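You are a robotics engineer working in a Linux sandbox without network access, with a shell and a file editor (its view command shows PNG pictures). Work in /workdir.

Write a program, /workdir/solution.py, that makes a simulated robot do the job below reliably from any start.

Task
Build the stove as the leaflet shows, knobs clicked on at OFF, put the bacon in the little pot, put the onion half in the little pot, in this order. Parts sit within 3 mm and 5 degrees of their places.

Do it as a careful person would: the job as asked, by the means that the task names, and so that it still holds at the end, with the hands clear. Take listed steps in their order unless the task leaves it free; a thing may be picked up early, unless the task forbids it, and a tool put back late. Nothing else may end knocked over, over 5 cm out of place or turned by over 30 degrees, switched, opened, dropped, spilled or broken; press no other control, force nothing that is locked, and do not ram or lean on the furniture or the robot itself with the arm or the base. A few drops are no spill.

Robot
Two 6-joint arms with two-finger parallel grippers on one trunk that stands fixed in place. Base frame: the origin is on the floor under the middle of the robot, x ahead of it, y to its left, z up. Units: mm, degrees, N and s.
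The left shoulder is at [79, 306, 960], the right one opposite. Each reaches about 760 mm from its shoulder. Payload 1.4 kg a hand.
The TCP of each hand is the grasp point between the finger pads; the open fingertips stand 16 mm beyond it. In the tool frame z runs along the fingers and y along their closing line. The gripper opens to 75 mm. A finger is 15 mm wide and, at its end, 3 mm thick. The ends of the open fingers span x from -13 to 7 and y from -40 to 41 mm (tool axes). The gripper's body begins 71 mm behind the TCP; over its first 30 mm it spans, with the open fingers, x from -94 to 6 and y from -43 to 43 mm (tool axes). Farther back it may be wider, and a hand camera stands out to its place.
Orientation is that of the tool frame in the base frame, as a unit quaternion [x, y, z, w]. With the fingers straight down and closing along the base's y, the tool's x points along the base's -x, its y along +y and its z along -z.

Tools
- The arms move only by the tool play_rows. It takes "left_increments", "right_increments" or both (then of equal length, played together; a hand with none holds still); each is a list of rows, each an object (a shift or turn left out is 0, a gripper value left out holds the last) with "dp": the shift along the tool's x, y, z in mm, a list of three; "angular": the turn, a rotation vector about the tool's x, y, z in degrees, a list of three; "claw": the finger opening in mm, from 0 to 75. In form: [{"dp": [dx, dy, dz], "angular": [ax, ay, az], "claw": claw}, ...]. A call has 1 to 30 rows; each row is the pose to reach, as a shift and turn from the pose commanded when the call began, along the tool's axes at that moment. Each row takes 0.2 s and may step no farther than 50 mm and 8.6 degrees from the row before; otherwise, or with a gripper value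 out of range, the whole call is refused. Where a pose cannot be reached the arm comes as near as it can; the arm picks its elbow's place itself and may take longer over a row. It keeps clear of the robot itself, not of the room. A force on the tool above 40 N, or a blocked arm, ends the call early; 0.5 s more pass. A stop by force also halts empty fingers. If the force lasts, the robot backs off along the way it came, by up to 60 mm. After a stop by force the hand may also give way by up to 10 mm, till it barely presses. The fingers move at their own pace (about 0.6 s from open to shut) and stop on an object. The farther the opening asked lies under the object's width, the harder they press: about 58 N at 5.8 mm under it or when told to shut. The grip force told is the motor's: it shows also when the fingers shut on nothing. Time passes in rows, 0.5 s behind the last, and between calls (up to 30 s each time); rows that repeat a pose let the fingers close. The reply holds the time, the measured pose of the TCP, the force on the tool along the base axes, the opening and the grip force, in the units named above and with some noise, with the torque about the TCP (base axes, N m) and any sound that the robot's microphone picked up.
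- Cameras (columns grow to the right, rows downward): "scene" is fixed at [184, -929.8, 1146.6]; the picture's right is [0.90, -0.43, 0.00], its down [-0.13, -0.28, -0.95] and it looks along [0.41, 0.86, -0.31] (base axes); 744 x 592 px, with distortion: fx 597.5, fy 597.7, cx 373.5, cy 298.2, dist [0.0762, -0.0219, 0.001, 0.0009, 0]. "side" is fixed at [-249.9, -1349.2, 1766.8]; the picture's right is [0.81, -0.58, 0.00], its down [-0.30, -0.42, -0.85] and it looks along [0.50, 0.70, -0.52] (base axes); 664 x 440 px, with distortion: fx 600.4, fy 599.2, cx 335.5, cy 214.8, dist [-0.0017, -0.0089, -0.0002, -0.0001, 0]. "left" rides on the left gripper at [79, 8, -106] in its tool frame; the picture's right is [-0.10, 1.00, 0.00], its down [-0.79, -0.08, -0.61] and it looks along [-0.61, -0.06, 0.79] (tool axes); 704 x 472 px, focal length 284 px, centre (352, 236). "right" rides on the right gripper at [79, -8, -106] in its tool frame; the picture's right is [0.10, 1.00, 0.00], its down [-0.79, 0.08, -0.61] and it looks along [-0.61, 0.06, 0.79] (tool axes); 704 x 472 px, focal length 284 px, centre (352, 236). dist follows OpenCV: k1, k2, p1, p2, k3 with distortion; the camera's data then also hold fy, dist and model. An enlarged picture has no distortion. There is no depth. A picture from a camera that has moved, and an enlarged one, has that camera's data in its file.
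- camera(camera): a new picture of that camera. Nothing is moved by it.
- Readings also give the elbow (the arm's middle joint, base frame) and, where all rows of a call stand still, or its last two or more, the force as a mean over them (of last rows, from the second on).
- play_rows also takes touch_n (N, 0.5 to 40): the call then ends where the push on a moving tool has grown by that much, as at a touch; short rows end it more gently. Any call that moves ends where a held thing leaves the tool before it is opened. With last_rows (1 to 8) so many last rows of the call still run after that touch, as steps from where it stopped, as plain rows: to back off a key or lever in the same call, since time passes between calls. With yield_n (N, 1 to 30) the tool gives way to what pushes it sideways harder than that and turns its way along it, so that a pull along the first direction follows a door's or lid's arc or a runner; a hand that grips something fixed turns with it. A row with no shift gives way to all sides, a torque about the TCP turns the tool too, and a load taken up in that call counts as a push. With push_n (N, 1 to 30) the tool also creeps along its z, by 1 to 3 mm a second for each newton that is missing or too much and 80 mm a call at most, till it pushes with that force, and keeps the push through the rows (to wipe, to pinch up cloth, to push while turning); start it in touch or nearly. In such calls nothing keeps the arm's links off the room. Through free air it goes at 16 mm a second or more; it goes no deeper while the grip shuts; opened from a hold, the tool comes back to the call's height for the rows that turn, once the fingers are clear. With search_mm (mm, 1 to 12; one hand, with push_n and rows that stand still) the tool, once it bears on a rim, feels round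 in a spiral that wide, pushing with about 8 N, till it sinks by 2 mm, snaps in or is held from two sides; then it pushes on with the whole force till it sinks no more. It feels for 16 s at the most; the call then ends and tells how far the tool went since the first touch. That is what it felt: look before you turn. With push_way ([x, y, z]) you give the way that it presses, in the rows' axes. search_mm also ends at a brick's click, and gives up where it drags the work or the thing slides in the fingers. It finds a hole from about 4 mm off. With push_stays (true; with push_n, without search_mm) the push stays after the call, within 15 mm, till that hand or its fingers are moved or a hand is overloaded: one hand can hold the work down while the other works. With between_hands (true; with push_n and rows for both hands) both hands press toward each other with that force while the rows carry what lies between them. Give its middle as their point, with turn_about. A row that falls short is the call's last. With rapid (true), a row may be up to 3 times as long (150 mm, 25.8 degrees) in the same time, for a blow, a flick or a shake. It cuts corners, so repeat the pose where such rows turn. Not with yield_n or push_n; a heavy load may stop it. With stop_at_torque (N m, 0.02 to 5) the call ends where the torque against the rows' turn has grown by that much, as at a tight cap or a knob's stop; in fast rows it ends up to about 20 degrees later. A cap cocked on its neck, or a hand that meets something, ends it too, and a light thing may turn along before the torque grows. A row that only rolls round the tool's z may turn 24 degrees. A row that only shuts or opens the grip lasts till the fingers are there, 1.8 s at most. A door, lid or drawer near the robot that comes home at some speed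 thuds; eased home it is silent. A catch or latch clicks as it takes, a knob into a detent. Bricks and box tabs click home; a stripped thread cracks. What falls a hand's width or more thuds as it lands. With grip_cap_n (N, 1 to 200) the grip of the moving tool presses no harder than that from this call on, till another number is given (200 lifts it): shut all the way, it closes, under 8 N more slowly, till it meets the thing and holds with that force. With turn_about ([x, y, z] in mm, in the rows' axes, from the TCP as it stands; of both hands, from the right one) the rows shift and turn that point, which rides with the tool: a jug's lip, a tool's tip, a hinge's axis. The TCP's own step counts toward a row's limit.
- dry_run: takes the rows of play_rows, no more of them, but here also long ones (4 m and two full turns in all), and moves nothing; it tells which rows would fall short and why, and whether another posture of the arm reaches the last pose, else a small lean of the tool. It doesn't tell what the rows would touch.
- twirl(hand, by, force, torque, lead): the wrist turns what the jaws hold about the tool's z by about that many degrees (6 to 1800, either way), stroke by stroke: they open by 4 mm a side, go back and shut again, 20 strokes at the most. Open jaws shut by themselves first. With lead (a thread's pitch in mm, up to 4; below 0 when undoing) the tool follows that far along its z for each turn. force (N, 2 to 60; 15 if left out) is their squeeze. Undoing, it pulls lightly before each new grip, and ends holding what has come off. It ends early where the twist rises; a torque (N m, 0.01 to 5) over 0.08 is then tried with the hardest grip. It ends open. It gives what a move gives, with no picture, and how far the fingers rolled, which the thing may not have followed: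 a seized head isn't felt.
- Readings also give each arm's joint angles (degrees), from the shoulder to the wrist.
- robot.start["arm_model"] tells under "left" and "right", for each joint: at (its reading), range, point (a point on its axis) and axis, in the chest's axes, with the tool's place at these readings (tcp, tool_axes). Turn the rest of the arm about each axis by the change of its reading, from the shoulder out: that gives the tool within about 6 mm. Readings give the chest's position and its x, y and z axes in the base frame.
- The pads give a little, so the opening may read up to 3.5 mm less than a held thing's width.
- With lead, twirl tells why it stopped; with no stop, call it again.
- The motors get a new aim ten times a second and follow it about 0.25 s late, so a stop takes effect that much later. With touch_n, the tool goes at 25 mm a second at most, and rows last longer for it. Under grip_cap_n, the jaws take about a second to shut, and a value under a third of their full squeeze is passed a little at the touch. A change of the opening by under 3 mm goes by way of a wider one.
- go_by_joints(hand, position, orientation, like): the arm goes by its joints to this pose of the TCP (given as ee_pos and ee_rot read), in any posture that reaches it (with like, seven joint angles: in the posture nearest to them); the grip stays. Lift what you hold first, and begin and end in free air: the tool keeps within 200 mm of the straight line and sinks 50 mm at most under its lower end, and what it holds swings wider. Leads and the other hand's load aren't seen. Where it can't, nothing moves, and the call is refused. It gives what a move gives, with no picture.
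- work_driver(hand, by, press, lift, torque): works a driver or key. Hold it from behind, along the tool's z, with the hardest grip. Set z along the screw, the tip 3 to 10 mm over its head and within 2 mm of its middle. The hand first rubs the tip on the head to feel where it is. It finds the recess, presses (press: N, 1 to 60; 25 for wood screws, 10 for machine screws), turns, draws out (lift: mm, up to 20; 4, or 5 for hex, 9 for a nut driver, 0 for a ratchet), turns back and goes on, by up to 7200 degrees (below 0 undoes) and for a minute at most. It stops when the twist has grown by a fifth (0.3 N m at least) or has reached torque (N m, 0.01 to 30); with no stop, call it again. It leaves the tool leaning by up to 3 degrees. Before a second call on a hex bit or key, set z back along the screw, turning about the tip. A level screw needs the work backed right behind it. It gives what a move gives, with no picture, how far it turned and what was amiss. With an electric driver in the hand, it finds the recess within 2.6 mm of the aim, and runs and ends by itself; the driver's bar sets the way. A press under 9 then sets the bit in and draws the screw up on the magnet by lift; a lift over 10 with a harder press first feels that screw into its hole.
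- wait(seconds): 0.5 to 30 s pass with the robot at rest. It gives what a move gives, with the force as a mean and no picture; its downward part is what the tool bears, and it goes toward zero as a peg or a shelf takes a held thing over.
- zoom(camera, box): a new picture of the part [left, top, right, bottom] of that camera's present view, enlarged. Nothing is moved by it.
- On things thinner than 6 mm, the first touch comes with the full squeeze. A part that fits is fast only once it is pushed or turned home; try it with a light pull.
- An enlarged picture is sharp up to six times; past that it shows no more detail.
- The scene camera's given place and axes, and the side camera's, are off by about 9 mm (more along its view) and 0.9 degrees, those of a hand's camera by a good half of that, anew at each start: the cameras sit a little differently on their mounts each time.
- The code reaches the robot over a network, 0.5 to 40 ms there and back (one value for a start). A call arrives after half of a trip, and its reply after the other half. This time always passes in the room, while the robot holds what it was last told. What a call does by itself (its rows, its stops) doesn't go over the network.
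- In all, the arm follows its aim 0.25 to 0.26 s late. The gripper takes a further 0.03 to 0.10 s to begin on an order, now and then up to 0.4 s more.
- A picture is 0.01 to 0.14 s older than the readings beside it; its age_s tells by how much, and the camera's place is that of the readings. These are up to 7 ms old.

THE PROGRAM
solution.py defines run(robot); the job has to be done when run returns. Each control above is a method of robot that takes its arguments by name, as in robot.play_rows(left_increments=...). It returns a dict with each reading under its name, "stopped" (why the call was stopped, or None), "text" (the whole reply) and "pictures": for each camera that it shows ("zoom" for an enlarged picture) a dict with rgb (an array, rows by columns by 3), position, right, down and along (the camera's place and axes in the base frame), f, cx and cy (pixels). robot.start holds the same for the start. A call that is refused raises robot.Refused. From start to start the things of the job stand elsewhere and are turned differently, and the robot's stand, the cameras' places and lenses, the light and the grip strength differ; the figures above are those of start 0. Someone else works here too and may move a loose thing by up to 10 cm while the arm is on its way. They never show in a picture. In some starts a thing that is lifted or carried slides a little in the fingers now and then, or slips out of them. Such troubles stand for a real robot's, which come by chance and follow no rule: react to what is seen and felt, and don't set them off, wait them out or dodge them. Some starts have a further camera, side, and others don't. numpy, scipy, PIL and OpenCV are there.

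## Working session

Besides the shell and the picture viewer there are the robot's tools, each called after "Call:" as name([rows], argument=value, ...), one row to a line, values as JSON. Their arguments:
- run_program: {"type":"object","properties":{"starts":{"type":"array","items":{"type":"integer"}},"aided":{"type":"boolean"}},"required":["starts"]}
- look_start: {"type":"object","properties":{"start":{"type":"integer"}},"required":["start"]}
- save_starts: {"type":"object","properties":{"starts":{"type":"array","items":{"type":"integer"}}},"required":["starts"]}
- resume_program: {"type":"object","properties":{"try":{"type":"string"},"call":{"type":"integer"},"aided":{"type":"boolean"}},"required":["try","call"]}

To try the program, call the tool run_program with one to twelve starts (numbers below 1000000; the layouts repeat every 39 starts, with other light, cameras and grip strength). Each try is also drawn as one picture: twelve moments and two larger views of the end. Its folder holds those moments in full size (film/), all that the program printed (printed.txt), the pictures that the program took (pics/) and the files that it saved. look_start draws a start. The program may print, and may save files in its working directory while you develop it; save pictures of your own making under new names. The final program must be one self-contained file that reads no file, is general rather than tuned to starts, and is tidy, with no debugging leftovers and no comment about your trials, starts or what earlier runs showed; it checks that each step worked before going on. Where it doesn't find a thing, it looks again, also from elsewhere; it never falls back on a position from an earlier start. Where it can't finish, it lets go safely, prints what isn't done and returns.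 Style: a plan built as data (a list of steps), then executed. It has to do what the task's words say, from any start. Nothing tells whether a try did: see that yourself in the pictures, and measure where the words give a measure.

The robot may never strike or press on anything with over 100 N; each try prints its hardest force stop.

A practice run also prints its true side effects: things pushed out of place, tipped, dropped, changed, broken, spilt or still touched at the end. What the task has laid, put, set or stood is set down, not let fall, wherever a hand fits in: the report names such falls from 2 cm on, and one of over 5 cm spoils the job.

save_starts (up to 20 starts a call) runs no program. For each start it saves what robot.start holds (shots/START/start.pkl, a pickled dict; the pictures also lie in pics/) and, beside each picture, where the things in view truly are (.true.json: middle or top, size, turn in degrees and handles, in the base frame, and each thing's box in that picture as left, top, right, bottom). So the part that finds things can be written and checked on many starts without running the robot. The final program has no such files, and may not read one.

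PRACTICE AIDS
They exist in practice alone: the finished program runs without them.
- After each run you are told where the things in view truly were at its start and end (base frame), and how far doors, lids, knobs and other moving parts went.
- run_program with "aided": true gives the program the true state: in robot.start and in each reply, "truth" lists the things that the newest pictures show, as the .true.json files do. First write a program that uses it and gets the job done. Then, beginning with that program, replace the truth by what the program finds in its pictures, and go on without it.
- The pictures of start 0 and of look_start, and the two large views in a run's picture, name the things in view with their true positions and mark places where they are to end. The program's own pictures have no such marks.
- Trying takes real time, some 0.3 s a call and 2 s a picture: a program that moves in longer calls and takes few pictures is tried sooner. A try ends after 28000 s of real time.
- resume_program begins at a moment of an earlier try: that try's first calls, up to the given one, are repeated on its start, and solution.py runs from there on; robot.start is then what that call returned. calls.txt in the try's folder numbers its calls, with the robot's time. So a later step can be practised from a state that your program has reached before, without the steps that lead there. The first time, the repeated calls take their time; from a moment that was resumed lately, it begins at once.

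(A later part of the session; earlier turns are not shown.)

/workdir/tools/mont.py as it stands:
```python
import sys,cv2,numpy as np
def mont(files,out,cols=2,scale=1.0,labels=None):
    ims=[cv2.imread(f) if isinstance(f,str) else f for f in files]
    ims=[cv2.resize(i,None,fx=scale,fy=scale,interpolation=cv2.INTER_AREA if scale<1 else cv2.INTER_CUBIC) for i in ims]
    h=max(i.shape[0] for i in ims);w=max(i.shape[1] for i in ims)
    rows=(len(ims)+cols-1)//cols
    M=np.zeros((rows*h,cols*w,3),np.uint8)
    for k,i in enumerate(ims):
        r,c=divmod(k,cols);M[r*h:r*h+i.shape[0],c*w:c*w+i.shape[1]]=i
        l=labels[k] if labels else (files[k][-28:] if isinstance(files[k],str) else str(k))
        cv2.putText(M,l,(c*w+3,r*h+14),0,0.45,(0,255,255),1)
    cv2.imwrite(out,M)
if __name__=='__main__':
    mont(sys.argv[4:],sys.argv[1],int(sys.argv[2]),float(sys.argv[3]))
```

```bash
cd /workdir && cat src/70_planning.py src/80_actions.py src/90_run.py
```

```text
# ---------------------------------------------------------------- choosing holds and routes

HOVER, FINGER_GAP, RELAY_COST = 50.0, 4.0, 9.0

# One carry. hold is the tool's pose on the part, landing the part's pose on the stove when it is set down.
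Leg = namedtuple("Leg", "cost arm hold width landing final")


def crowding(blocks, tools, width):
    """The cost of each tool pose from how near the hand comes to obstacles."""
    free = gaps(blocks, tools, hand_points(width), enough=10.0)
    return (1.5 * np.maximum(3 - free, 0) ** 2 + (10 - free) / 10).sum(0)


def opening(blocks, tool, width):
    """How far to open the fingers round a part, so that they have room on both their sides."""
    least = crowding(blocks, tool[None], width + 2 * FINGER_GAP)
    for gap in (10.0, 8.0, 6.0, 5.0):
        if crowding(blocks, tool[None], width + 3 * gap) < least + 1:
            return min(width + 2 * gap, OPEN)
    return width + 2 * FINGER_GAP


def posture_costs(arm, tools):
    """The cost of each tool pose from how awkward it is for the arm; endless if out of reach."""
    joints, raised = arm.joints_for(tools), arm.joints_for(shift(z=0.6 * HOVER) @ tools)
    elbow, sway, roll = (joints[..., k] - arm.offsets[k] for k in (2, 4, 5))
    costs = (np.maximum(62 - elbow, elbow - 130).clip(0) / 14) ** 2 + ((sway - 90) / 30) ** 2 + (roll / 70) ** 2
    return np.where((arm.spare(joints) > 4) & (arm.spare(raised) > 1), costs, np.inf)


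def hold_costs(arms, kind, frame, turns, blocks):
    """The cost of each hold on a part that stands at frame and is turned, by turn, arm, azimuth and variant."""
    tools, allowed = frame @ kind.holds.poses, np.isfinite(kind.holds.costs)
    wanted = np.any([np.roll(allowed, angle // AZIMUTHS.step, 0) for angle in turns], 0)
    costs = np.full((len(arms), *wanted.shape), np.inf)
    costs[:, wanted] = [posture_costs(arm, tools[wanted]) for arm in arms]
    for width in np.unique(kind.holds.widths) if blocks else ():
        chosen = (costs.min(0) < 25) & (kind.holds.widths == width)
        costs[:, chosen] += crowding(blocks, tools[chosen], width + 2 * FINGER_GAP)
        costs[:, ~chosen & (kind.holds.widths == width)] = np.inf
    return np.array([np.roll(costs, -angle // AZIMUTHS.step, 1) for angle in turns])


def plan_leg(scene, arms, thing, goals):
    """The next carry on a part's cheapest way to one of its goals, each (pose on the stove, turns, cost).

    Where no hand can take it there in one hold, it is first set down where it can be taken anew.
    """
    kind, blocks = thing.kind, scene.blocks(thing)
    take = hold_costs(arms, kind, thing.frame, [0], blocks)[0] + kind.holds.costs
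    take += [np.abs(arm.joints_for(thing.frame @ kind.holds.poses) - arm.joints).sum(-1).clip(0, 60) / 40 for arm in arms]

    def cheapest(costs, seat, turns, final):
        which, arm, azimuth, variant = np.unravel_index(np.argmin(costs), costs.shape)
        return Leg(costs.min(), arms[arm], kind.holds.poses[azimuth, variant], kind.holds.widths[variant],
                   seat @ pose(rot_z(turns[which])), final)

    legs, finish = [], np.full_like(take, np.inf)
    for seat, turns, extra in sorted(goals, key=lambda goal: goal[2]):
        if extra < finish.min() + 4:
            put = 2 * hold_costs(arms, kind, scene.stove @ seat, turns, blocks) + extra
            legs.append(cheapest(take + put, seat, turns, True))
            finish = np.minimum(finish, put.min(0) + kind.holds.costs)

    def relay(spot, obstacles):
        turns = range(0, kind.period or 360, 10)
        there = hold_costs(arms, kind, shift(*spot), turns, obstacles)
        rest = (there + finish).min((1, 2, 3), keepdims=True) + RELAY_COST
        return cheapest(take + there + rest, inverse(scene.stove) @ shift(*spot), turns, False)

    if min(leg.cost for leg in legs) > take.min() + finish.min() + RELAY_COST:
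        bounds = sorted(((relay(spot, []).cost, *spot) for spot in scene.free_spots(thing)))
        for bound, *spot in bounds[:25]:
            if bound + 2 < min(leg.cost for leg in legs):
                legs.append(relay(spot, blocks))
    return min(legs, key=lambda leg: leg.cost)


def goals_in_pot(scene, kind):
    """Places in the pot for a piece of food, with room left for another; lower and farther ones cost less."""
    pot = next(thing.frame for thing in scene.built if thing.kind is POT)
    inside = [thing for thing in scene.built if thing.kind.squeeze == GENTLE]
    outward = inverse(scene.stove)[:2, 0]
    goals = []
    for place in np.vstack([circle(POT_FLOOR_RADIUS - kind.radius - 4, 0), circle(20, 0)[:12 * bool(inside)]]):
        middle = pot[:3, 3] + place + POT_FLOOR * UP
        touch = max([thing.kind.radius + kind.radius + 1 - length((thing.frame[:3, 3] - middle)[:2]) for thing in inside]
                    + [0])
        far = 0 if inside else 1 - place[:2] @ outward / length(place)
        goals += [(shift(*middle + drop * UP), ALL_ROUND, far + touch ** 2 + drop / 2) for drop in (0, 7, 14, 24, 34)]
    return goals


# ---------------------------------------------------------------- doing the work

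# Stances of a hand: azimuth (outward) and distance from its shoulder, height, tilt and twist.
PARKED = (35, 250, 1000, 0, 0)
LOOKOUTS = ((12, 225, 1000, -8, 0), (12, 380, 1020, 3, 0), (-35, 400, 1020, 5, 0), (-35, 235, 1000, -8, 0))
MORE_LOOKOUTS = ((28, 300, 990, -5, -25), (-10, 310, 960, -5, 0), (-55, 330, 980, 0, 20))
FAST, STEADY, SLOW = 45, 18, 7


class Builder:
    """Looks at the table and moves the parts, one arm at a time."""

    def __init__(self, robot):
        self.robot, self.calibration = robot, Calibration()
        self.arms = [Arm(robot, hand, self.calibration) for hand in SIDES]
        self.scene, self.working = Scene(self.calibration), None

    # -- moving

    def travel(self, arm, goal, cargo=np.zeros((0, 4)), without=None, **options):
        """Lift the hand, take it over whatever stands in its way, and bring it down to a pose."""
        start, points = arm.tool, np.vstack([hand_points(OPEN), cargo])
        blocks, best = self.scene.blocks(without), None
        for height in max(start[2, 3] + 15, goal[2, 3]) + np.arange(0, 200, 15):
            up, down = arm.straight(start, 0, height - start[2, 3]), arm.straight(goal, height - goal[2, 3], 0)
            across = np.array([arm.pose_of(joints) for joints in np.linspace(up[-1], down[0], 30)])
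            room = gaps(blocks, across, points, enough=22.0).min()
            if best is None or room > best[0] + 2:
                best = room, up, down
            if room >= 22:
                break
        _, up, down = best
        arm.glide((up[1:], STEADY), (down[:1], FAST), (down[1:], STEADY), **options)

    def use(self, arm):
        """Make room for this arm by parking the other one."""
        if self.working not in (None, arm):
            self.travel(self.working, self.working.pose_of(self.working.stance(*PARKED)))
        self.working = arm

    # -- looking

    def sight_stove(self, view, others=()):
        """Correct the calibration by the stove as the view shows it; tell whether it was there."""
        fit = fit_stove(self.scene, view, others)
        debug_note("   stove", fit.score, fit.count, difference(fit.frame, self.scene.stove))  #DBG
        if fit.score > GOOD_FIT:
            self.calibration.absorb(view, fit)
        return fit.score > GOOD_FIT

    def look_round(self, arm, stances):
        views = []
        for stance in stances:
            arm.glide(([arm.stance(*stance)], FAST), rest=2)
            views.append(arm.look())
        return views

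    def calibrate(self, arm, known):
        """Find the stove from one arm, then look at it from two sides; give the views."""
        views = self.look_round(arm, LOOKOUTS)
        for further in (MORE_LOOKOUTS, None):
            found = sorted(((find_stove(view), view) for view in views), key=lambda pair: (0.3 - pair[0].score) * pair[0].count)
            fit, first = found[0]
            if fit.score > GOOD_FIT and fit.count > 300:
                break
            if further is None:
                arm.glide(([arm.stance(*PARKED)], FAST))
                raise Trouble(f"the {arm.hand} camera does not show the stove")
            views += self.look_round(arm, further)
        if not known:
            self.calibration.put_stove(fit.frame)
        self.calibration.absorb(first, fit)
        to_stove = (self.scene.stove[:3, 3] - shoulder(arm.side))[:2]
        for twist, tilt, short in ((35, 10, 70), (-35, 25, 120)):
            stance = (arm.side * heading(to_stove) - twist / 5, min(length(to_stove) - short, 500), 930, tilt, twist)
            views += self.look_round(arm, [stance])
        for view in reversed(views):
            if view is not first:
                self.calibration.moved(arm.side, math.inf)
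                self.sight_stove(arm.place(view))
        arm.glide(([arm.stance(0, 300, 1000, 0, 0), arm.stance(*PARKED)], FAST))
        return views

    def survey(self):
        """Find the stove, the boards and the parts."""
        for arm in self.arms:
            arm.anchor(arm.stance(*PARKED))
        views = [view for arm in self.arms for view in self.calibrate(arm, arm is not self.arms[0])]
        for view in views:
            view.arm.place(view)
        fits = [find_board(self.scene, views, side) for side in SIDES.values()]
        self.scene.boards = [fit.frame for fit in fits]
        self.take_stock(views)
        debug_note("survey", self.calibration.state[:4], [(f.score, f.frame[:3, 3]) for f in fits], [(t.kind.name, t.frame[:3, 3]) for t in self.scene.loose])  #DBG

    def take_stock(self, views):
        """Search the views for all parts whose places are not known."""
        for kinds, number in PARTS:
            missing = number - sum(kind.name == kinds[0].name for kind, _ in self.scene.things())
            if missing:
                find_parts(self.scene, views, kinds, missing)

    def search(self, name):
        """The loose parts of that name; if none is known, look for them from more and more places."""
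        for stances in (LOOKOUTS, MORE_LOOKOUTS):
            for arm in sorted(self.arms, key=lambda arm: arm is not self.working):
                if not any(thing.kind.name == name for thing in self.scene.loose):
                    self.use(arm)
                    self.travel(arm, arm.pose_of(arm.stance(*stances[0])), claw=OPEN)
                    self.take_stock(self.look_round(arm, stances))
        return [thing for thing in self.scene.loose if thing.kind.name == name]

    def inspect(self, arm, thing):
        """Measure a loose part from close by. If it has gone, look for it round about."""
        kind, scene = thing.kind, self.scene
        view = arm.look(carry(thing.frame, UP * kind.height / 2), 2 * kind.radius + 60)
        others = [(STOVE, scene.stove), *scene.bodies(thing)]
        frames = [thing.frame, *scene.rests(kind, thing.frame[:3, 3], yaw_of(thing.frame))]
        fit = fit_part(scene, [view], kind, frames, 12, others)
        if fit.score < GOOD_FIT + 0.1:
            fit = best_fit([fit, fit_any_turn(scene, [view], kind, thing.frame[:3, 3], 25, others)])
        debug_fit("inspect", view, kind, fit, thing.frame, others)  #DBG
        if fit.score < GOOD_FIT - 0.1:
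            scene.loose.remove(thing)
            self.take_stock([arm.look()])
            raise Trouble(f"the {kind.name} is not where it was")
        thing.frame = fit.frame

    def grip_in_hand(self, view, kind, grip):
        """The held part's pose in the tool frame, as the view shows it."""
        tool, bodies = view.frame @ inverse(view.arm.mount), [(kind.shape, HOME)]
        axes = np.kron(np.eye(2), tool[:3, :3])
        prior = axes @ spread((3, 0.7, 3), (1.5, 4, 2)) @ axes.T
        expected = tool @ grip
        fit = refine([view], bodies, expected, prior, reach=2)
        if fit.score < GOOD_FIT + 0.1:
            pitched = [tool @ pose(rot_y(angle)) @ grip for angle in (0, -10, 10, -20, 20)]
            fit = best_fit([fit] + [refine([view], bodies, start, 4 * prior, reach=2)
                                    for _, start in slide(view, bodies, pitched, 14, keep=4)])
        debug_fit("in hand", view, kind, fit, expected, [], tool)  #DBG
        if fit.score < GOOD_FIT - 0.1:
            raise Trouble(f"the {kind.name} is not in the hand")
        return inverse(tool) @ fit.frame

    # -- handling

    def approach(self, things, goals):
        """Bring a hand over the part that is easiest to take to a goal, and plan its carry from a close look."""
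        seen = None
        for _ in range(5):
            leg, thing = min(((plan_leg(self.scene, self.arms, thing, goals(thing.kind)), thing) for thing in things),
                             key=lambda pair: pair[0].cost)
            debug_note(" leg", thing.kind.name, leg.arm.hand, leg.cost, "tilt", 180 - lean_of(leg.hold), "final", leg.final, leg.arm.joints_for(thing.frame @ leg.hold), leg.arm.joints_for(self.scene.stove @ leg.landing @ leg.hold))  #DBG
            if not math.isfinite(leg.cost):
                raise Trouble(f"neither hand can carry the {thing.kind.name} to its place")
            hover, things = thing.frame @ shift(z=HOVER) @ leg.hold, [thing]
            off = difference(hover, leg.arm.tool)
            if seen is leg.arm and length(off[:3]) < 25 and length(off[3:]) < 25:
                return thing, leg
            self.use(leg.arm)
            self.travel(leg.arm, hover, claw=OPEN)
            self.inspect(leg.arm, thing)
            seen = leg.arm
        raise Trouble(f"no hold on the {thing.kind.name} was found")

    def take(self, thing, leg):
        """Close the fingers on a part; give its pose in the tool frame."""
        arm, kind, tool = leg.arm, thing.kind, thing.frame @ leg.hold
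        way = arm.straight(tool, 30, 0, thing.frame[:3, 2])
        arm.glide((way[:1], STEADY), (way[1:], SLOW), claw=opening(self.scene.blocks(thing), tool, leg.width))
        for _ in range(3):
            miss = difference(arm.tool, tool)
            debug_note("   take miss", miss)  #DBG
            if length(miss[:2]) < 1.8 and abs(miss[2] - 0.2) < 1.4:
                break
            arm.follow([arm.aimed(np.zeros(3), tool[:3, 3])])
        if length(difference(arm.tool, tool)[:3]) > 5:
            raise Trouble(f"the fingers did not get round the {kind.name}")
        arm.play([arm.order], claw=0, grip_cap_n=kind.squeeze)
        debug_note("   gripped", arm.width, leg.width, arm.reply[arm.hand + "_finger_force"], difference(arm.tool, tool))  #DBG
        if not leg.width - 5 < arm.width < leg.width + 4:
            raise Trouble(f"the fingers did not close on the {kind.name}")
        grip, planned = inverse(arm.tool) @ thing.frame, inverse(leg.hold)
        grip[1, 3] = planned[1, 3]
        arm.load = kind.weight
        return grip

    def lower(self, arm, grip, landing, entry):
        """Line a held part up over its guide and let it down; tell how far it stays above its landing."""
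        tool, middle = landing @ inverse(grip), grip[:3, 3]
        aim = min(entry, 0.5 * entry + 4)
        first = arm.nearly(shift(z=aim) @ tool)
        by_shoulder = np.eye(6)[1] / jacobian(arm.side, first, landing[:3, 3])[2, 1]
        arm.glide(([first + by_shoulder * (entry - aim + 7)], SLOW))
        for _ in range(4):
            first = arm.aimed(middle, landing[:3, 3] + aim * UP)
            debug_note("   line up", first - arm.joints)  #DBG
            if abs(first[3] - arm.joints[3]) < 0.2 and abs(first[4] - arm.joints[4]) < 0.2:
                break
            arm.follow([np.where(np.arange(6) == 1, arm.joints, first)])
        first = np.where(np.arange(6) == 1, first, arm.joints)
        for depth in (2, 6):
            rest = arm.straight(arm.pose_of(first), 0, -aim - depth) if aim > 5 else [first, first - by_shoulder * (aim + depth)]
            arm.glide((rest if depth == 2 else rest[-1:], 0.6 * SLOW))
            miss = difference(arm.tool @ grip, landing)
            debug_note("   lowered", miss, arm.reply[arm.hand + "_wrist_force"])  #DBG
            if miss[2] < 1.2:
                break
        return miss[2]

    def press(self, arm, grip, landing):
        """Push a knob home."""
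        held = arm.joints
        for push in (4, 8, 12, 16, 20, 24):
            arm.follow([held], push=push)
            debug_note("   push", push, difference(arm.tool @ grip, landing), arm.reply[arm.hand + "_wrist_force"])  #DBG

    def set_down(self, thing, leg, grip, entry):
        """Carry the held part to its landing and let it go there."""
        arm, kind, scene = leg.arm, thing.kind, self.scene
        rim = np.vstack([circle(kind.radius, 0, 24), circle(kind.radius / 2, 0)])
        cargo = np.c_[carry(grip, rim), np.zeros(len(rim))]
        self.travel(arm, scene.stove @ leg.landing @ shift(z=entry + 22) @ inverse(grip), cargo, thing)
        for _ in range(3):
            view = arm.look()
            grip = self.grip_in_hand(view, kind, grip)
            self.sight_stove(view, [(kind.shape, arm.tool @ grip)])
            landing = scene.stove @ leg.landing
            if self.lower(arm, grip, landing, entry) < (max(3.0, entry / 2) if leg.final else 6):
                break
            arm.glide((arm.straight(arm.tool, 0, 22), STEADY))
        if kind is KNOB and leg.final:
            self.press(arm, grip, landing)
        self.let_go(arm, thing, leg.width)
        thing.frame = arm.tool @ grip
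        arm.glide((arm.straight(arm.tool, 0, 20), SLOW), (arm.straight(arm.tool, 35, entry + HOVER), STEADY))

    def let_go(self, arm, thing, width):
        arm.follow([arm.joints], rest=0)
        arm.play([arm.order], claw=opening(self.scene.blocks(thing), arm.tool, width))
        arm.load = 0.0

    def check(self, arm, thing, landing):
        """Look at a part that was just set down; if it sits as it should, count it as built in."""
        kind, scene = thing.kind, self.scene
        arm.play([arm.order], claw=OPEN)
        view = arm.look()
        self.sight_stove(view)
        place, others = scene.stove @ landing, [(STOVE, scene.stove), *scene.bodies(thing)]
        fit = refine([view], [(kind.shape, HOME)], place, spread(2.5, (3, 3, 4)), others, reach=3)
        debug_fit("check", view, kind, fit, place, others, place)  #DBG
        scene.loose.remove(thing)
        thing.frame = inverse(scene.stove) @ fit.frame if fit.score > GOOD_FIT else landing
        scene.built.append(thing)
        return True

    def carry_out(self, step):
        def goals(kind):
            if step.seat is None:
                return goals_in_pot(self.scene, kind)
            return [(step.seat, range(0, 360, kind.period or 10), 0.0)]

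        debug_note("STEP", step.words, time.time() - DBG["t0"])  #DBG
        things = None
        for _ in range(6):
            try:
                things = things or self.search(step.name)
                if not things:
                    return False
                thing, leg = self.approach(things, goals)
                grip = self.take(thing, leg)
                entry = step.entry if step.seat is not None else POT.height + PLAN[10].seat[2, 3] - leg.landing[2, 3]
                self.set_down(thing, leg, grip, entry if leg.final else 0.0)
                if leg.final and self.check(leg.arm, thing, leg.landing):
                    return True
                things = [thing]
            except Trouble as trouble:
                print(trouble)
                debug_note("TROUBLE", trouble)  #DBG
                things, arm = None, self.working
                arm.play([arm.order], claw=min(arm.width + 12, OPEN))
                arm.load = 0.0
                arm.glide((arm.straight(arm.tool, 0, 40), STEADY))
        return False


# ---------------------------------------------------------------- the plan

# seat is the part's pose on the stove (None: in the pot); entry is how high above it the part meets its guide.
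Step = namedtuple("Step", "words name seat entry")

PLAN = [
    Step("click the left knob on at OFF", KNOB.name, shift(*STEMS[0], 3.0), 13.0),
    Step("click the right knob on at OFF", KNOB.name, shift(*STEMS[1], 3.0), 13.0),
    Step("put an alloy base on the left tube", BASE.name, shift(*BURNERS[0], 4.9), 14.3),
    Step("put an alloy base on the right tube", BASE.name, shift(*BURNERS[1], 4.9), 14.3),
    Step("put a brass ring on the left base", RING.name, shift(*BURNERS[0], 15.9), 7.0),
    Step("put a brass ring on the right base", RING.name, shift(*BURNERS[1], 15.9), 7.0),
    Step("put a black cover on the left ring", COVER.name, shift(*BURNERS[0], 23.4), 4.5),
    Step("put a black cover on the right ring", COVER.name, shift(*BURNERS[1], 23.4), 4.5),
    Step("put a pan support round the left burner", SUPPORT.name, shift(*BURNERS[0], 0.0), 4.9),
    Step("put a pan support round the right burner", SUPPORT.name, shift(*BURNERS[1], 0.0), 4.9),
    Step("put the little pot on the right support", POT.name, shift(*BURNERS[1], 49.4), 0.0),
    Step("put the bacon in the little pot", BACON.name, None, 0.0),
    Step("put the onion half in the little pot", ONION.name, None, 0.0),
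]


def run(robot):
    debug_start(robot)  #DBG
    builder, done = Builder(robot), 0
    try:
        builder.survey()
        while done < len(PLAN) and builder.carry_out(PLAN[done]):
            done += 1
        builder.use(None)
    except (Trouble, robot.Refused) as trouble:
        print(trouble)
    finally: debug_save(robot, state=builder.calibration.state)  #DBG
    for step in PLAN[done:]:
        print("not done:", step.words)
```

```bash
cd /workdir && cat src/00_head.py src/10_geometry.py src/20_shapes_core.py src/25_things.py
```

```text
"""Build the table stove as its leaflet shows, then put the bacon and the onion half in the little pot."""

import itertools
import math
from collections import namedtuple

import cv2
import numpy as np
from scipy.ndimage import maximum_filter
from scipy.spatial.transform import Rotation


# ---------------------------------------------------------------- geometry

UP = np.array([0.0, 0.0, 1.0])


def turn(vector):
    """Rotation matrix of a rotation vector given in degrees."""
    return cv2.Rodrigues(np.radians(np.asarray(vector, float)))[0]


def rot_x(angle):
    c, s = math.cos(math.radians(angle)), math.sin(math.radians(angle))
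    return np.array([[1, 0, 0], [0, c, -s], [0, s, c]])


def rot_y(angle):
    c, s = math.cos(math.radians(angle)), math.sin(math.radians(angle))
    return np.array([[c, 0, s], [0, 1, 0], [-s, 0, c]])


def rot_z(angle):
    c, s = math.cos(math.radians(angle)), math.sin(math.radians(angle))
    return np.array([[c, -s, 0], [s, c, 0], [0, 0, 1]])


def pointing(azimuth, tilt):
    """Tool axes with the fingers down, leant by tilt towards the azimuth and closing across it."""
    return rot_z(azimuth) @ rot_y(180 - tilt)


def turn_of(rotation):
    """Rotation vector, in degrees, of a rotation matrix."""
    return np.degrees(Rotation.from_matrix(rotation).as_rotvec())


def pose(rotation=None, position=None):
    result = np.eye(4)
    if rotation is not None:
        result[:3, :3] = rotation
    if position is not None:
        result[:3, 3] = position
    return result


def shift(x=0.0, y=0.0, z=0.0):
    return pose(None, (x, y, z))


def inverse(frame):
    return pose(frame[:3, :3].T, -frame[:3, :3].T @ frame[:3, 3])


def carry(frame, points):
    return np.asarray(points, float) @ frame[:3, :3].T + frame[:3, 3]


def nudged(frame, step):
    """The frame shifted by step[:3] and turned about its own origin by step[3:], in the outer axes."""
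    return pose(turn(step[3:]) @ frame[:3, :3], frame[:3, 3] + step[:3])


def difference(frame, start):
    """The step that nudged() needs to take start to frame."""
    return np.r_[frame[:3, 3] - start[:3, 3], turn_of(frame[:3, :3] @ start[:3, :3].T)]


def unit(vectors):
    return vectors / np.maximum(np.linalg.norm(vectors, axis=-1, keepdims=True), 1e-9)


def length(vector):
    return float(np.linalg.norm(vector))


def wrap(angle, period=360.0):
    return (angle + period / 2) % period - period / 2


def heading(vector):
    return math.degrees(math.atan2(vector[1], vector[0]))


def yaw_of(frame):
    return heading(frame[:3, 0])


def lean_of(frame):
    return math.degrees(math.acos(min(1.0, max(-1.0, frame[2, 2]))))


# ---------------------------------------------------------------- shapes

class Shape:
    """A rigid thing in its own frame: the edges that a camera sees, and the solids that hide them.

    An edge sample is a row of: point, tangent, the normals of its two faces, the radius by which it
    is rounded, its weight as an outline and its weight as a crease.
    """

    def __init__(self, spacing):
        self.spacing = spacing
        self.edges = np.zeros((0, 15))
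        self.cones = []
        self.solids = []

    def add_edges(self, *columns):
        count = len(columns[0])
        parts = [np.broadcast_to(c, (count, 3)) for c in columns[:4]]
        parts += [np.full((count, 1), float(c)) for c in columns[4:]]
        self.edges = np.vstack([self.edges, np.hstack(parts)])

    def line(self, a, b, normal, other, radius=0.0, crease=1.0, spacing=None):
        a, b = np.asarray(a, float), np.asarray(b, float)
        count = max(1, round(length(b - a) / (spacing or self.spacing)))
        points = a + (np.arange(count)[:, None] + 0.5) / count * (b - a)
        self.add_edges(points, unit(b - a), normal, other, radius, 1.0, crease)

    def lathe(self, profile, at=(0, 0, 0), spacing=None):
        """A solid of revolution. Its profile is a closed loop of (radius, height, crease weight) that runs
        outward along the underside, up the outside and inward over the top."""
        at, spacing = np.asarray(at, float), spacing or self.spacing
        loop = np.array(profile, float)
        along = np.roll(loop[:, :2], -1, 0) - loop[:, :2]
        normals = unit(along[:, ::-1] * [1, -1])
        for i, (radius, height, crease) in enumerate(loop):
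            if radius > 0 and crease >= 0:
                count = 4 * max(3, round(radius * math.pi / 2 / spacing))
                angle = (np.arange(count) + 0.5) * 2 * math.pi / count
                out = np.c_[np.cos(angle), np.sin(angle), np.zeros(count)]
                faces = [n[0] * out + n[1] * UP for n in (normals[i - 1], normals[i])]
                self.add_edges(at + radius * out + height * UP, np.cross(UP, out), *faces, 0.0, 1.0, crease)
            if normals[i, 0] > 0.3 and length(along[i]) > 0.6 * spacing:
                self.cones.append((at, loop[i, :2], along[i], normals[i], round(length(along[i]) / spacing)))
        low, size = loop[:, 1].min(), np.array([loop[:, 0].max(), np.ptp(loop[:, 1])])
        mask = np.zeros((int(size[1] * 4) + 5, int(size[0] * 4) + 3), np.uint8)
        cv2.fillPoly(mask, [np.round((loop[:, :2] - [0, low - 0.5]) * 4).astype(np.int32)], 1)
        inside = cv2.distanceTransform(mask, cv2.DIST_L2, 3) > 2.2

        def hides(points, eye):
            rays = unit(eye - points)
            middle, reach = at + (low + size[1] / 2) * UP, math.hypot(size[0], size[1] / 2)
            nearest = ((middle - points) * rays).sum(1)
            half = reach ** 2 - ((middle - points) ** 2).sum(1) + nearest ** 2
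            hit = np.flatnonzero((half > 0) & (nearest + reach > 0))
            half = np.sqrt(half[hit])
            first, last = np.maximum(nearest[hit] - half, 0.8), np.maximum(nearest[hit] + half, 0.8)
            steps = first[:, None] + (last - first)[:, None] * np.linspace(0, 1, 48) ** 1.3
            probe = points[hit, None] + rays[hit, None] * steps[..., None] - at
            col = np.minimum(np.hypot(probe[..., 0], probe[..., 1]) * 4 + 0.5, mask.shape[1] - 1)
            row = np.clip((probe[..., 2] - low + 0.5) * 4 + 0.5, 0, mask.shape[0] - 1)
            hidden = np.zeros(len(points), bool)
            hidden[hit] = inside[row.astype(int), col.astype(int)].any(1)
            return hidden

        self.solids.append(hides)
        return self

    def prism(self, outline, low, high, frame=np.eye(4), radius=0.0, crease=1.0, foot=True):
        """A convex outline (counter-clockwise, in the frame's x and y) drawn out from low to high."""
        outline = np.array(outline, float)
        sides = unit((np.roll(outline, -1, 0) - outline)[:, ::-1] * [1, -1])
        before = np.roll(sides, 1, 0)
        core = outline - radius * (sides + before) / (1 + (sides * before).sum(1, keepdims=True))
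        rotation = frame[:3, :3]
        normals, axis = np.c_[sides, np.zeros(len(sides))] @ rotation.T, rotation[:, 2]
        bottom, top = (carry(frame, np.c_[core, np.full(len(core), z)]) for z in (low + radius, high - radius))
        for i in range(len(core)):
            self.line(bottom[i], top[i], normals[i - 1], normals[i], radius, crease)
            self.line(top[i - 1], top[i], normals[i - 1], axis, radius, crease)
            if foot:
                self.line(bottom[i - 1], bottom[i], normals[i - 1], -axis, radius, crease)
        planes = np.vstack([normals, axis, -axis])
        offsets = (planes * np.vstack([top, top[0], bottom[0]])).sum(1) + 0.6 * radius - 0.3
        self.solids.append(convex_solid(planes, offsets))
        return self

    def box(self, x, y, z, **more):
        return self.prism([(x[0], y[0]), (x[1], y[0]), (x[1], y[1]), (x[0], y[1])], *z, **more)

    def hides(self, points, eye):
        hidden = np.zeros(len(points), bool)
        for solid in self.solids:
            hidden |= solid(points, eye)
        return hidden

    def contour(self, eye):
        """Points, tangents and weights of the edges in sight from the eye, and for outlines the way out."""
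        e = self.edges
        sight = unit(eye - e[:, :3])
        first, second = (e[:, 6:9] * sight).sum(1) > 0, (e[:, 9:12] * sight).sum(1) > 0
        between = unit(e[:, 6:9] + e[:, 9:12])
        across = unit(np.cross(e[:, 3:6], sight))
        across *= np.sign((across * between).sum(1, keepdims=True))
        outline = (first != second)[:, None]
        weights = np.where(first != second, e[:, 13], e[:, 14] * (first & second))
        rows = [np.c_[e[:, :3] + e[:, 12:13] * np.where(outline, across, between), e[:, 3:6], across * outline, weights]]
        for at, start, along, normal, count in self.cones:
            x, y, z = eye - at
            cosine = (start[0] - normal[1] * (z - start[1]) / normal[0]) / max(math.hypot(x, y), 1e-6)
            if abs(cosine) < 1:
                steps = start + (np.arange(count)[:, None] + 0.5) / count * along
                for side in (-1, 1):
                    angle = math.atan2(y, x) + side * math.acos(cosine)
                    basis = np.array([[math.cos(angle), math.sin(angle), 0], UP])
                    rest = np.r_[unit(along) @ basis, normal @ basis, 1.0]
                    rows.append(np.c_[at + steps @ basis, np.tile(rest, (count, 1))])
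        rows = np.vstack(rows)
        rows = rows[rows[:, 9] > 0]
        return rows[~self.hides(rows[:, :3], eye)]


def convex_solid(planes, offsets):
    """The test whether the solid planes @ p <= offsets lies between points and an eye."""
    def hides(points, eye):
        room = offsets - points @ planes.T
        rate = (eye - points) @ planes.T
        meet = room / np.where(np.abs(rate) < 1e-9, 1e-9, rate)
        enters = np.where(rate < 0, meet, 0.0).max(1).clip(0)
        leaves = np.where(rate >= 0, meet, 1.0).min(1).clip(None, 1)
        return enters < leaves
    return hides


# ---------------------------------------------------------------- the things of the job

# What the hand has to keep clear of: a rounded rectangle (or only its wall), solid from its top downward.
Block = namedtuple("Block", "frame top half radius wall", defaults=((0.0, 0.0), 0.0, 0.0))

# A way to hold a part: at which azimuths, how wide it is there, how high the fingertips stand on it, and
# where the pads lie along and across the tool's azimuth.
Way = namedtuple("Way", "azimuths width tips outward aside", defaults=(0.0, 0.0))

# All tool poses round a part and their costs, by azimuth and variant, with each variant's width.
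Holds = namedtuple("Holds", "poses costs widths")

# A kind of part. Its frame lies in the middle of its underside, and it looks the same after a turn by
# period (0 if round). Its weight and the squeeze that it bears are in N.
Kind = namedtuple("Kind", "name shape blocks radius height period weight squeeze holds colours")

HOME = np.eye(4)
AZIMUTHS, ALL_ROUND = range(0, 360, 5), range(0, 360, 10)
TILTS = (-20, -10, 0, 8, 16, 22, 28, 33, 37, 41, 44, 47, 50, 53)
STOVE_HEIGHT, STOVE_HALF = 52.0, (165.0, 105.0)
BURNERS, STEMS = ((-82.0, 28.0), (82.0, 28.0)), ((-45.0, -76.0), (45.0, -76.0))
BOARD_HALF, BOARD_HEIGHT, BOARD_WALL = (160.0, 130.0), 9.0, (10.0, 39.0)
POT_FLOOR, POT_FLOOR_RADIUS = 4.0, 55.8
FIRM, GENTLE = 200, 14


def holds(*ways):
    poses, costs, widths = [], [], []
    for way, tilt in itertools.product(ways, TILTS):
        for rank, tip in enumerate(way.tips):
            axes = pointing(0, tilt)
            height = tip + 5.5 * math.cos(math.radians(tilt)) + 6.0 * abs(math.sin(math.radians(tilt)))
            tool = pose(axes, [way.outward, way.aside, height] - 10.5 * axes[:, 2])
            poses.append([pose(rot_z(azimuth)) @ tool for azimuth in AZIMUTHS])
            costs.append(np.where(np.isin(AZIMUTHS, way.azimuths), 2.0 * rank + ((tilt - 10) / 22) ** 2, np.inf))
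            widths.append(way.width)
    return Holds(np.swapaxes(poses, 0, 1), np.transpose(costs), np.array(widths))


def circle(radius, height, count=12):
    angles = (np.arange(count) + 0.5) * 2 * math.pi / count
    return np.c_[radius * np.cos(angles), radius * np.sin(angles), np.full(count, height)]


def rectangle(x, y, height):
    """Points along the sides of a rectangle of these half lengths."""
    marks = np.linspace(-0.85, 0.85, 5)
    return np.array([(a * x, b * y, height) for k in marks for end in (-1, 1) for a, b in ((k, end), (end, k))])


def stove_shape():
    shape = Shape(5).box((-165, 165), (-104.8, 104.8), (-45, 0), radius=4, crease=0, foot=False)
    for x, y in BURNERS:
        shape.lathe([(0, 0, -1), (54.9, 0, 0.5), (54.9, 3.6, 0.3), (53.1, 4.9, 0), (0, 4.9, -1)], (x, y, 0), 3)
        shape.lathe([(0, 4.9, -1), (9.9, 4.9, 0), (9.9, 17, 0.5), (7.2, 19.2, 1), (0, 19.2, -1)], (x, y, 0), 1.5)
    for x, y in STEMS:
        shape.lathe([(0, 0, -1), (7.9, 0, 1), (7.9, 3, 1), (2.9, 3, -1), (2.9, 14.9, 0), (2, 16, 0), (0, 16, -1)],
                    (x, y, 0), 1.5)
    return shape


def board_shape():
    (x, y), (thickness, height) = BOARD_HALF, BOARD_WALL
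    return Shape(6).box((-x, x), (-y, y), (0, BOARD_HEIGHT)).box((x - thickness, x), (-y, y), (0, height), foot=False)


def knob_kind():
    shape = Shape(1.5).lathe([(0, 0, -1), (16, 0, 1), (16, 13.9, 0.5), (14.7, 15.6, 0.5), (0, 15.6, -1)])
    shape.box((-4.1, 4.1), (-15.25, 15.25), (13.6, 26.9), radius=1.2, crease=0.2, foot=False)
    pointer = [(-1.5, 1.9, 26.9), (1.5, 1.9, 26.9), (1.5, 14.2, 26.9), (-1.5, 14.2, 26.9)]
    for i in range(4):
        shape.line(pointer[i - 1], pointer[i], UP, UP, crease=2, spacing=1)
    return Kind("knob", shape, [Block(HOME, 27, radius=16)], 16, 27, 360, 0.2, FIRM, holds(Way(ALL_ROUND, 32, (4, 7))),
                [(circle(10, 13), "black brown"), (circle(27, 12), "not black")])


def base_kind():
    shape = Shape(2).lathe([(10.4, 0, -1), (28.5, 0, 0.5), (28.5, 11, 1), (16.2, 11, 0.7), (16.2, 16.2, 1),
                            (14.8, 18, 1), (10.4, 18, 1)])
    return Kind("alloy base", shape, [Block(HOME, 11, radius=28.5), Block(HOME, 18, radius=16.2)], 28.5, 18, 0, 0.6, FIRM,
                holds(Way(ALL_ROUND, 57, (3, 5))), [(circle(22, 11), "grey white"), (circle(39, 9), "not grey white")])


def ring_kind():
    shape = Shape(2).lathe([(16.6, 0, 0.5), (25, 0, 0.5), (25, 11.35, 0.5), (24.6, 12, 0.5), (17.5, 12, 1),
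                            (16.6, 10.9, 1)])
    return Kind("brass ring", shape, [Block(HOME, 12, radius=25.5)], 25.5, 12, 0, 0.8, FIRM,
                holds(Way(ALL_ROUND, 50, (3, 5))), [(circle(21, 9), "brass"), (circle(36, 8), "not brass")])


def cover_kind():
    shape = Shape(2).lathe([(0, 0, -1), (15, 0, -1), (15, 4.5, -1), (28, 4.5, 1), (28, 11.25, 0.5),
                            (27.7, 12.5, 0.3), (0, 14, -1)])
    return Kind("black cover", shape, [Block(HOME, 14, radius=28)], 28, 14, 0, 1.0, FIRM,
                holds(Way(ALL_ROUND, 56, (3, 5))), [(circle(21, 12), "black grey"), (circle(39, 10), "not black grey")])


def support_kind():
    shape, blocks = Shape(3).lathe([(55.7, 0, 0), (62.5, 0, 0), (62.5, 6.7, 0.2), (55.7, 6.7, 0.2)]), []
    diagonals = (45, 135, 225, 315)
    for angle in diagonals:
        upright = pose(rot_z(angle) @ rot_x(90))
        shape.prism([(55.9, 6.7), (62, 6.7), (62, 49.4), (55.9, 49.4)], -3.2, 3.2, upright, 0.5, 0)
        shape.prism([(30.8, 42.6), (56.9, 33.3), (56.9, 49.4), (30.8, 49.4)], -3.2, 3.2, upright, 0.5, 0)
        blocks.append(Block(pose(rot_z(angle)) @ shift(46.4), 50, (15.6, 3.2)))
    blocks.append(Block(HOME, 7, radius=59.1, wall=3.4))
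    return Kind("pan support", shape, blocks, 62.5, 50, 90, 2.0, FIRM,
                holds(Way(diagonals, 6.4, (31,), outward=-53), Way(diagonals, 6.4, (31,), outward=50)),
                [(circle(59, 4, 24), "black brown"), (circle(74, 4), "not black"), (circle(42, 4), "not black")])


def pot_kind():
    shape = Shape(2).lathe([(0, 0, -1), (54.8, 0, 0), (58.8, 8.1, 0), (60.2, 51.8, -1), (61.2, 52.3, 0), (61.2, 54.3, 0),
                            (60.2, 54.8, 0), (58.3, 53.8, 1.5), (55.8, 4, -1), (0, 4, -1)], spacing=4)
    blocks = [Block(HOME, 55, radius=59, wall=2.2), Block(HOME, POT_FLOOR, radius=59)]
    for angle in (0, 180):
        shape.box((56, 78), (-17.4, 17.4), (41, 49.3), frame=pose(rot_z(angle)), radius=2, crease=0)
        blocks.append(Block(pose(rot_z(angle)) @ shift(69), 49.3, (9, 17.4)))
    off_handles = [azimuth for azimuth in AZIMUTHS if abs(wrap(azimuth, 180)) <= 50]
    return Kind("little pot", shape, blocks, 61, 55, 180, 3.0, FIRM,
                holds(*[Way(off_handles, 3.5, (38,), aside=aside) for aside in (-59.3, 59.3)]),
                [(circle(46, 54), "cream board grey"), (circle(59, 25, 24), "red")])


def bacon_kind(lying):
    """The piece of bacon, lying as this rotation turns it."""
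    x, y, height = np.abs(lying @ [38, 30, 27])
    shape = Shape(1.5)
    for layer in ((-13.5, 0.0), (0.0, 7.5), (7.5, 13.5)):
        shape.box((-19, 19), (-15, 15), layer, frame=pose(lying, UP * height / 2), radius=1.0, crease=0.4)
    tips = (height / 2 - 5, height - 11)
    return Kind("bacon", shape, [Block(HOME, height, (x / 2, y / 2))], math.hypot(x, y) / 2, height,
                180 if lying[2, 2] > 0.5 else 360, 0.3, GENTLE, holds(Way((0, 180), y, tips), Way((90, 270), x, tips)),
                [(circle(10, 22), "brown red black grey"), (circle(36, 14), "not brown red black grey")])


def onion_kind():
    dome = [(22 * math.cos(a), 4.5 + 23.7 * math.sin(a), 0) for a in np.radians(range(0, 90, 12))]
    shape = Shape(2).lathe([(0, 0, -1), (21, 0, 1), *dome, (3.5, 28.2, 1), (0, 28.2, -1)])
    return Kind("onion half", shape, [Block(HOME, 28, radius=22)], 22, 28, 0, 0.3, GENTLE,
                holds(Way(ALL_ROUND, 44, (2.5, 4.5))),
                [(circle(13, 15), "white cream grey"), (circle(33, 12), "not white cream grey")])


STOVE, BOARD = stove_shape(), board_shape()
STOVE_BLOCKS = [Block(HOME, 0, STOVE_HALF)] + [
    Block(shift(*at), top, radius=radius) for places, tiers in ((BURNERS, ((55, 5), (10, 19))), (STEMS, ((8, 3), (4, 16))))
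    for at in places for radius, top in tiers]
STOVE_COLOURS = [(rectangle(150, 92, 0), "white grey"), (rectangle(200, 140, 0), "not white")] + [
    (circle(38, 5, 6) + [*at, 0], "not board table") for at in BURNERS]
BOARD_BLOCKS = [Block(HOME, BOARD_HEIGHT, BOARD_HALF),
                Block(shift(BOARD_HALF[0] - BOARD_WALL[0] / 2), BOARD_WALL[1], (BOARD_WALL[0] / 2, BOARD_HALF[1]))]
BOARD_COLOURS = [(np.array([(x, y, BOARD_HEIGHT) for x in xs for y in ys]), colours) for xs, ys, colours in (
    (range(-140, 140, 30), range(-120, 121, 30), "board"), ((-150,), range(-120, 121, 15), "board"),
    ((-173,), range(-120, 121, 15), "table"), (range(-150, 140, 20), (-142, 142), "not board"))]
KNOB, BASE, RING, COVER, SUPPORT, POT, ONION = (
    make() for make in (knob_kind, base_kind, ring_kind, cover_kind, support_kind, pot_kind, onion_kind))
BACON, BACON_ON_SIDE, BACON_ON_END = (bacon_kind(lying) for lying in (np.eye(3), rot_x(90), rot_y(90)))

# The parts on the table, each with its ways of lying and its number, the easiest to tell first.
PARTS = (((POT,), 1), ((RING,), 2), ((SUPPORT,), 2), ((BASE,), 2), ((COVER,), 2), ((KNOB,), 2), ((ONION,), 1),
         ((BACON, BACON_ON_SIDE, BACON_ON_END), 1))
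```

```bash
cd /workdir && cat dev/debug.py dev/load.py tools/build.py tools/lay.py; ls; ls runs
```

```text
import pickle,time
np.set_printoptions(precision=2,suppress=True,linewidth=200)
DBG=dict(follow=[],looks=[],notes=[])
def debug_follow(arm,motors,ways,path):
    DBG['follow'].append(dict(h=arm.hand,want=motors,ways=ways,got=arm.motors.copy(),order=arm.order.copy(),path=np.array(path),load=arm.load,clock=arm.reply['clock'],force=arm.reply[arm.hand+'_wrist_force']))
def debug_look(arm,view,picture):
    view.index=len(DBG['looks'])
    DBG['looks'].append(dict(h=arm.hand,pic={k:(v if k!='rgb' else cv2.imencode('.png',v)[1]) for k,v in picture.items()},angles=view.angles,frame=view.frame.copy(),width=arm.width,mount=arm.mount,tool=arm.tool))
def debug_save(robot,**more):
    pickle.dump(dict({k:v for k,v in DBG.items() if k!='file'},start=robot.start,**more),open('log.pkl','wb'))
def debug_note(*what):
    def fmt(x):
        if isinstance(x,(float,np.floating)): return '%.2f'%x
        if isinstance(x,(list,tuple)): return '('+' '.join(fmt(y) for y in x)+')'
        return str(x)
    line=' '.join(fmt(x) for x in what); DBG['notes'].append(line)
    if DBG.get('echo'): print(line)
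    if DBG.get('file'): DBG['file'].write(line+'\n'); DBG['file'].flush()
def debug_play(arm,reply):
    extra={k:v for k,v in reply.items() if 'sound' in k and v}
    if reply['stopped'] or extra or 'sound' in reply['text'].lower(): debug_note('   REPLY',reply['stopped'],extra,[l for l in reply['text'].splitlines() if 'ound' in l or 'short' in l])
def debug_start(robot):
    DBG['file']=open('dbg.txt','w'); DBG['t0']=time.time(); DBG['fits']=[]
def debug_fit(what,view,kind,fit,expected,others,axes=None):
    d=difference(fit.frame,expected)
    if axes is not None: d=np.kron(np.eye(2),axes[:3,:3]).T@d
    debug_note('  ',what,'#%d'%view.index,kind.name,fit.score,int(fit.count),d,'lean',lean_of(fit.frame),'z',fit.frame[2,3])
    if 'fits' in DBG: DBG['fits'].append(dict(what=what,i=view.index,kind=KINDS_BY_NAME(kind),frame=fit.frame,expected=expected,view=view.frame.copy(),score=fit.score,others=[(SHAPE_INDEX(s),f) for s,f in others]))
ALLK=[KNOB,BASE,RING,COVER,SUPPORT,POT,ONION,BACON,BACON_ON_SIDE,BACON_ON_END]
def KINDS_BY_NAME(kind): return [k is kind for k in ALLK].index(True)
def SHAPE_INDEX(shape): return ([k.shape is shape for k in ALLK]+[shape is STOVE,True]).index(True)
import glob,sys,pickle,time
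sys.path[:0]=['/workdir/tools','/workdir/dev']
for _f in sorted(glob.glob('/workdir/src/*.py')):
    exec(compile(open(_f).read(),_f,'exec'))
np.set_printoptions(precision=2,suppress=True,linewidth=200)
from mont import mont
def draw(view,bodies,others=(),img=None,col=(0,255,0),k=1,r=1):
    im=cv2.resize(view.rgb[...,::-1],None,fx=k,fy=k,interpolation=cv2.INTER_CUBIC) if img is None else img
    rows=view.contour(bodies,others)
    for p in view.project(rows[:,:3]): cv2.circle(im,tuple(np.round(((p+.5)*k-.5)*16).astype(int)),int(16*r),col,-1,cv2.LINE_AA,4)
    return im
def crop(view,im,frame,rad,k=1,out=460):
    c=carry(inverse(view.frame),frame[:3,3]); p=view.pixels(c)*k; s=rad*view.f/c[2]*k
    M=np.array([[out/2/s,0,out/2-p[0]*out/2/s],[0,out/2/s,out/2-p[1]*out/2/s]])
    return cv2.warpAffine(im,M,(out,out),flags=cv2.INTER_AREA if s>out/2 else cv2.INTER_CUBIC)
exec(open('/workdir/dev/debug.py').read())
def getlog(run):
    L=pickle.load(open(glob.glob(f'/workdir/runs/{run}/log.pkl')[0],'rb'))
    return L
def logview(L,i):
    l=L['looks'][i]; p=dict(l['pic'],rgb=cv2.imdecode(l['pic']['rgb'],1)); v=View(p,l['frame']); v.blind=gripper_mask(v,l['frame']@inverse(l['mount']),l['width']); v.angles=l['angles']; v.index=i; v.l=l; return v
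class FakeRobot:
    def __init__(s,start): s.start=start
NAMES={'alloy ring base':BASE,'bacon':BACON,'black flame cover':COVER,'brass flame ring':RING,'little pot':POT,'onion half':ONION,'pan support':SUPPORT,'stove knob':KNOB}
def truth(s):
    from lay import things
    return things(s%39)
def survey_views(s,calibrated=True):
    L=getlog(f'009_start{s}'); cal=Calibration(); arms={h:Arm(FakeRobot(L['start']),h,cal) for h in SIDES}
    if calibrated:
        cal.state=L['state'].copy(); cal.covariance=L['cov'].copy(); cal.errors(1)[3]=0; cal.errors(-1)[3]=0
    V=[]
    for i,l in enumerate(L['looks']):
        v=logview(L,i); v.arm=arms[l['h']]; v.arm.place(v); V.append(v)
    return cal,arms,V
import glob,sys
final='final' in sys.argv
extra=[a for a in sys.argv[1:] if a.endswith('.py')]
text=''.join(open(f).read() for f in sorted(glob.glob('/workdir/src/*.py')))
if final: text=''.join(l for l in text.splitlines(True) if not l.rstrip().endswith('#DBG')).rstrip()+'\n'
else: text+='\n\n'+open('/workdir/dev/debug.py').read()+''.join('\n\n'+open(f).read() for f in extra)
open('/workdir/solution.py','w').write(text); compile(text,'solution.py','exec'); print(len(text.splitlines()),'lines')
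import json,glob,sys
def things(s):
    T={}
    for f in glob.glob(f'/workdir/shots/{s}/pics/*.true.json'):
        for t in json.load(open(f))['things']:
            if 'centre' in t: T[(t['name'],tuple(t['centre']))]=t
    return [t for k,t in sorted(T.items())]
if __name__=='__main__':
  sh={'alloy ring base':'A','bacon':'bac','black flame cover':'C','brass flame ring':'R','little pot':'pot','onion half':'oni','pan support':'P','stove knob':'K','table stove':'STOVE'}
  for s in range(int(sys.argv[1]),int(sys.argv[2])):
    print(s,' '.join(f"{sh[t['name']]}({t['centre'][0]:.0f},{t['centre'][1]:.0f},{t['centre'][2]:.0f}{'|y%d'%t['yaw'] if t['name'] in('table stove','little pot') else ''}{'|T%d'%t['tilt'] if t['tilt'] else ''})" for t in things(s) if t['name'] in sh))
dev
pics
runs
shots
solution.py
src
start0
tools
view
002_start0
003_start0
004_start0
004_start2
005_start9
006_start9
007_start14
008_start12
008_start13
008_start14
009_start0
009_start1
009_start2
009_start3
009_start4
009_start5
009_start6
009_start7
009_start8
009_start9
010_start0
010_start6
```

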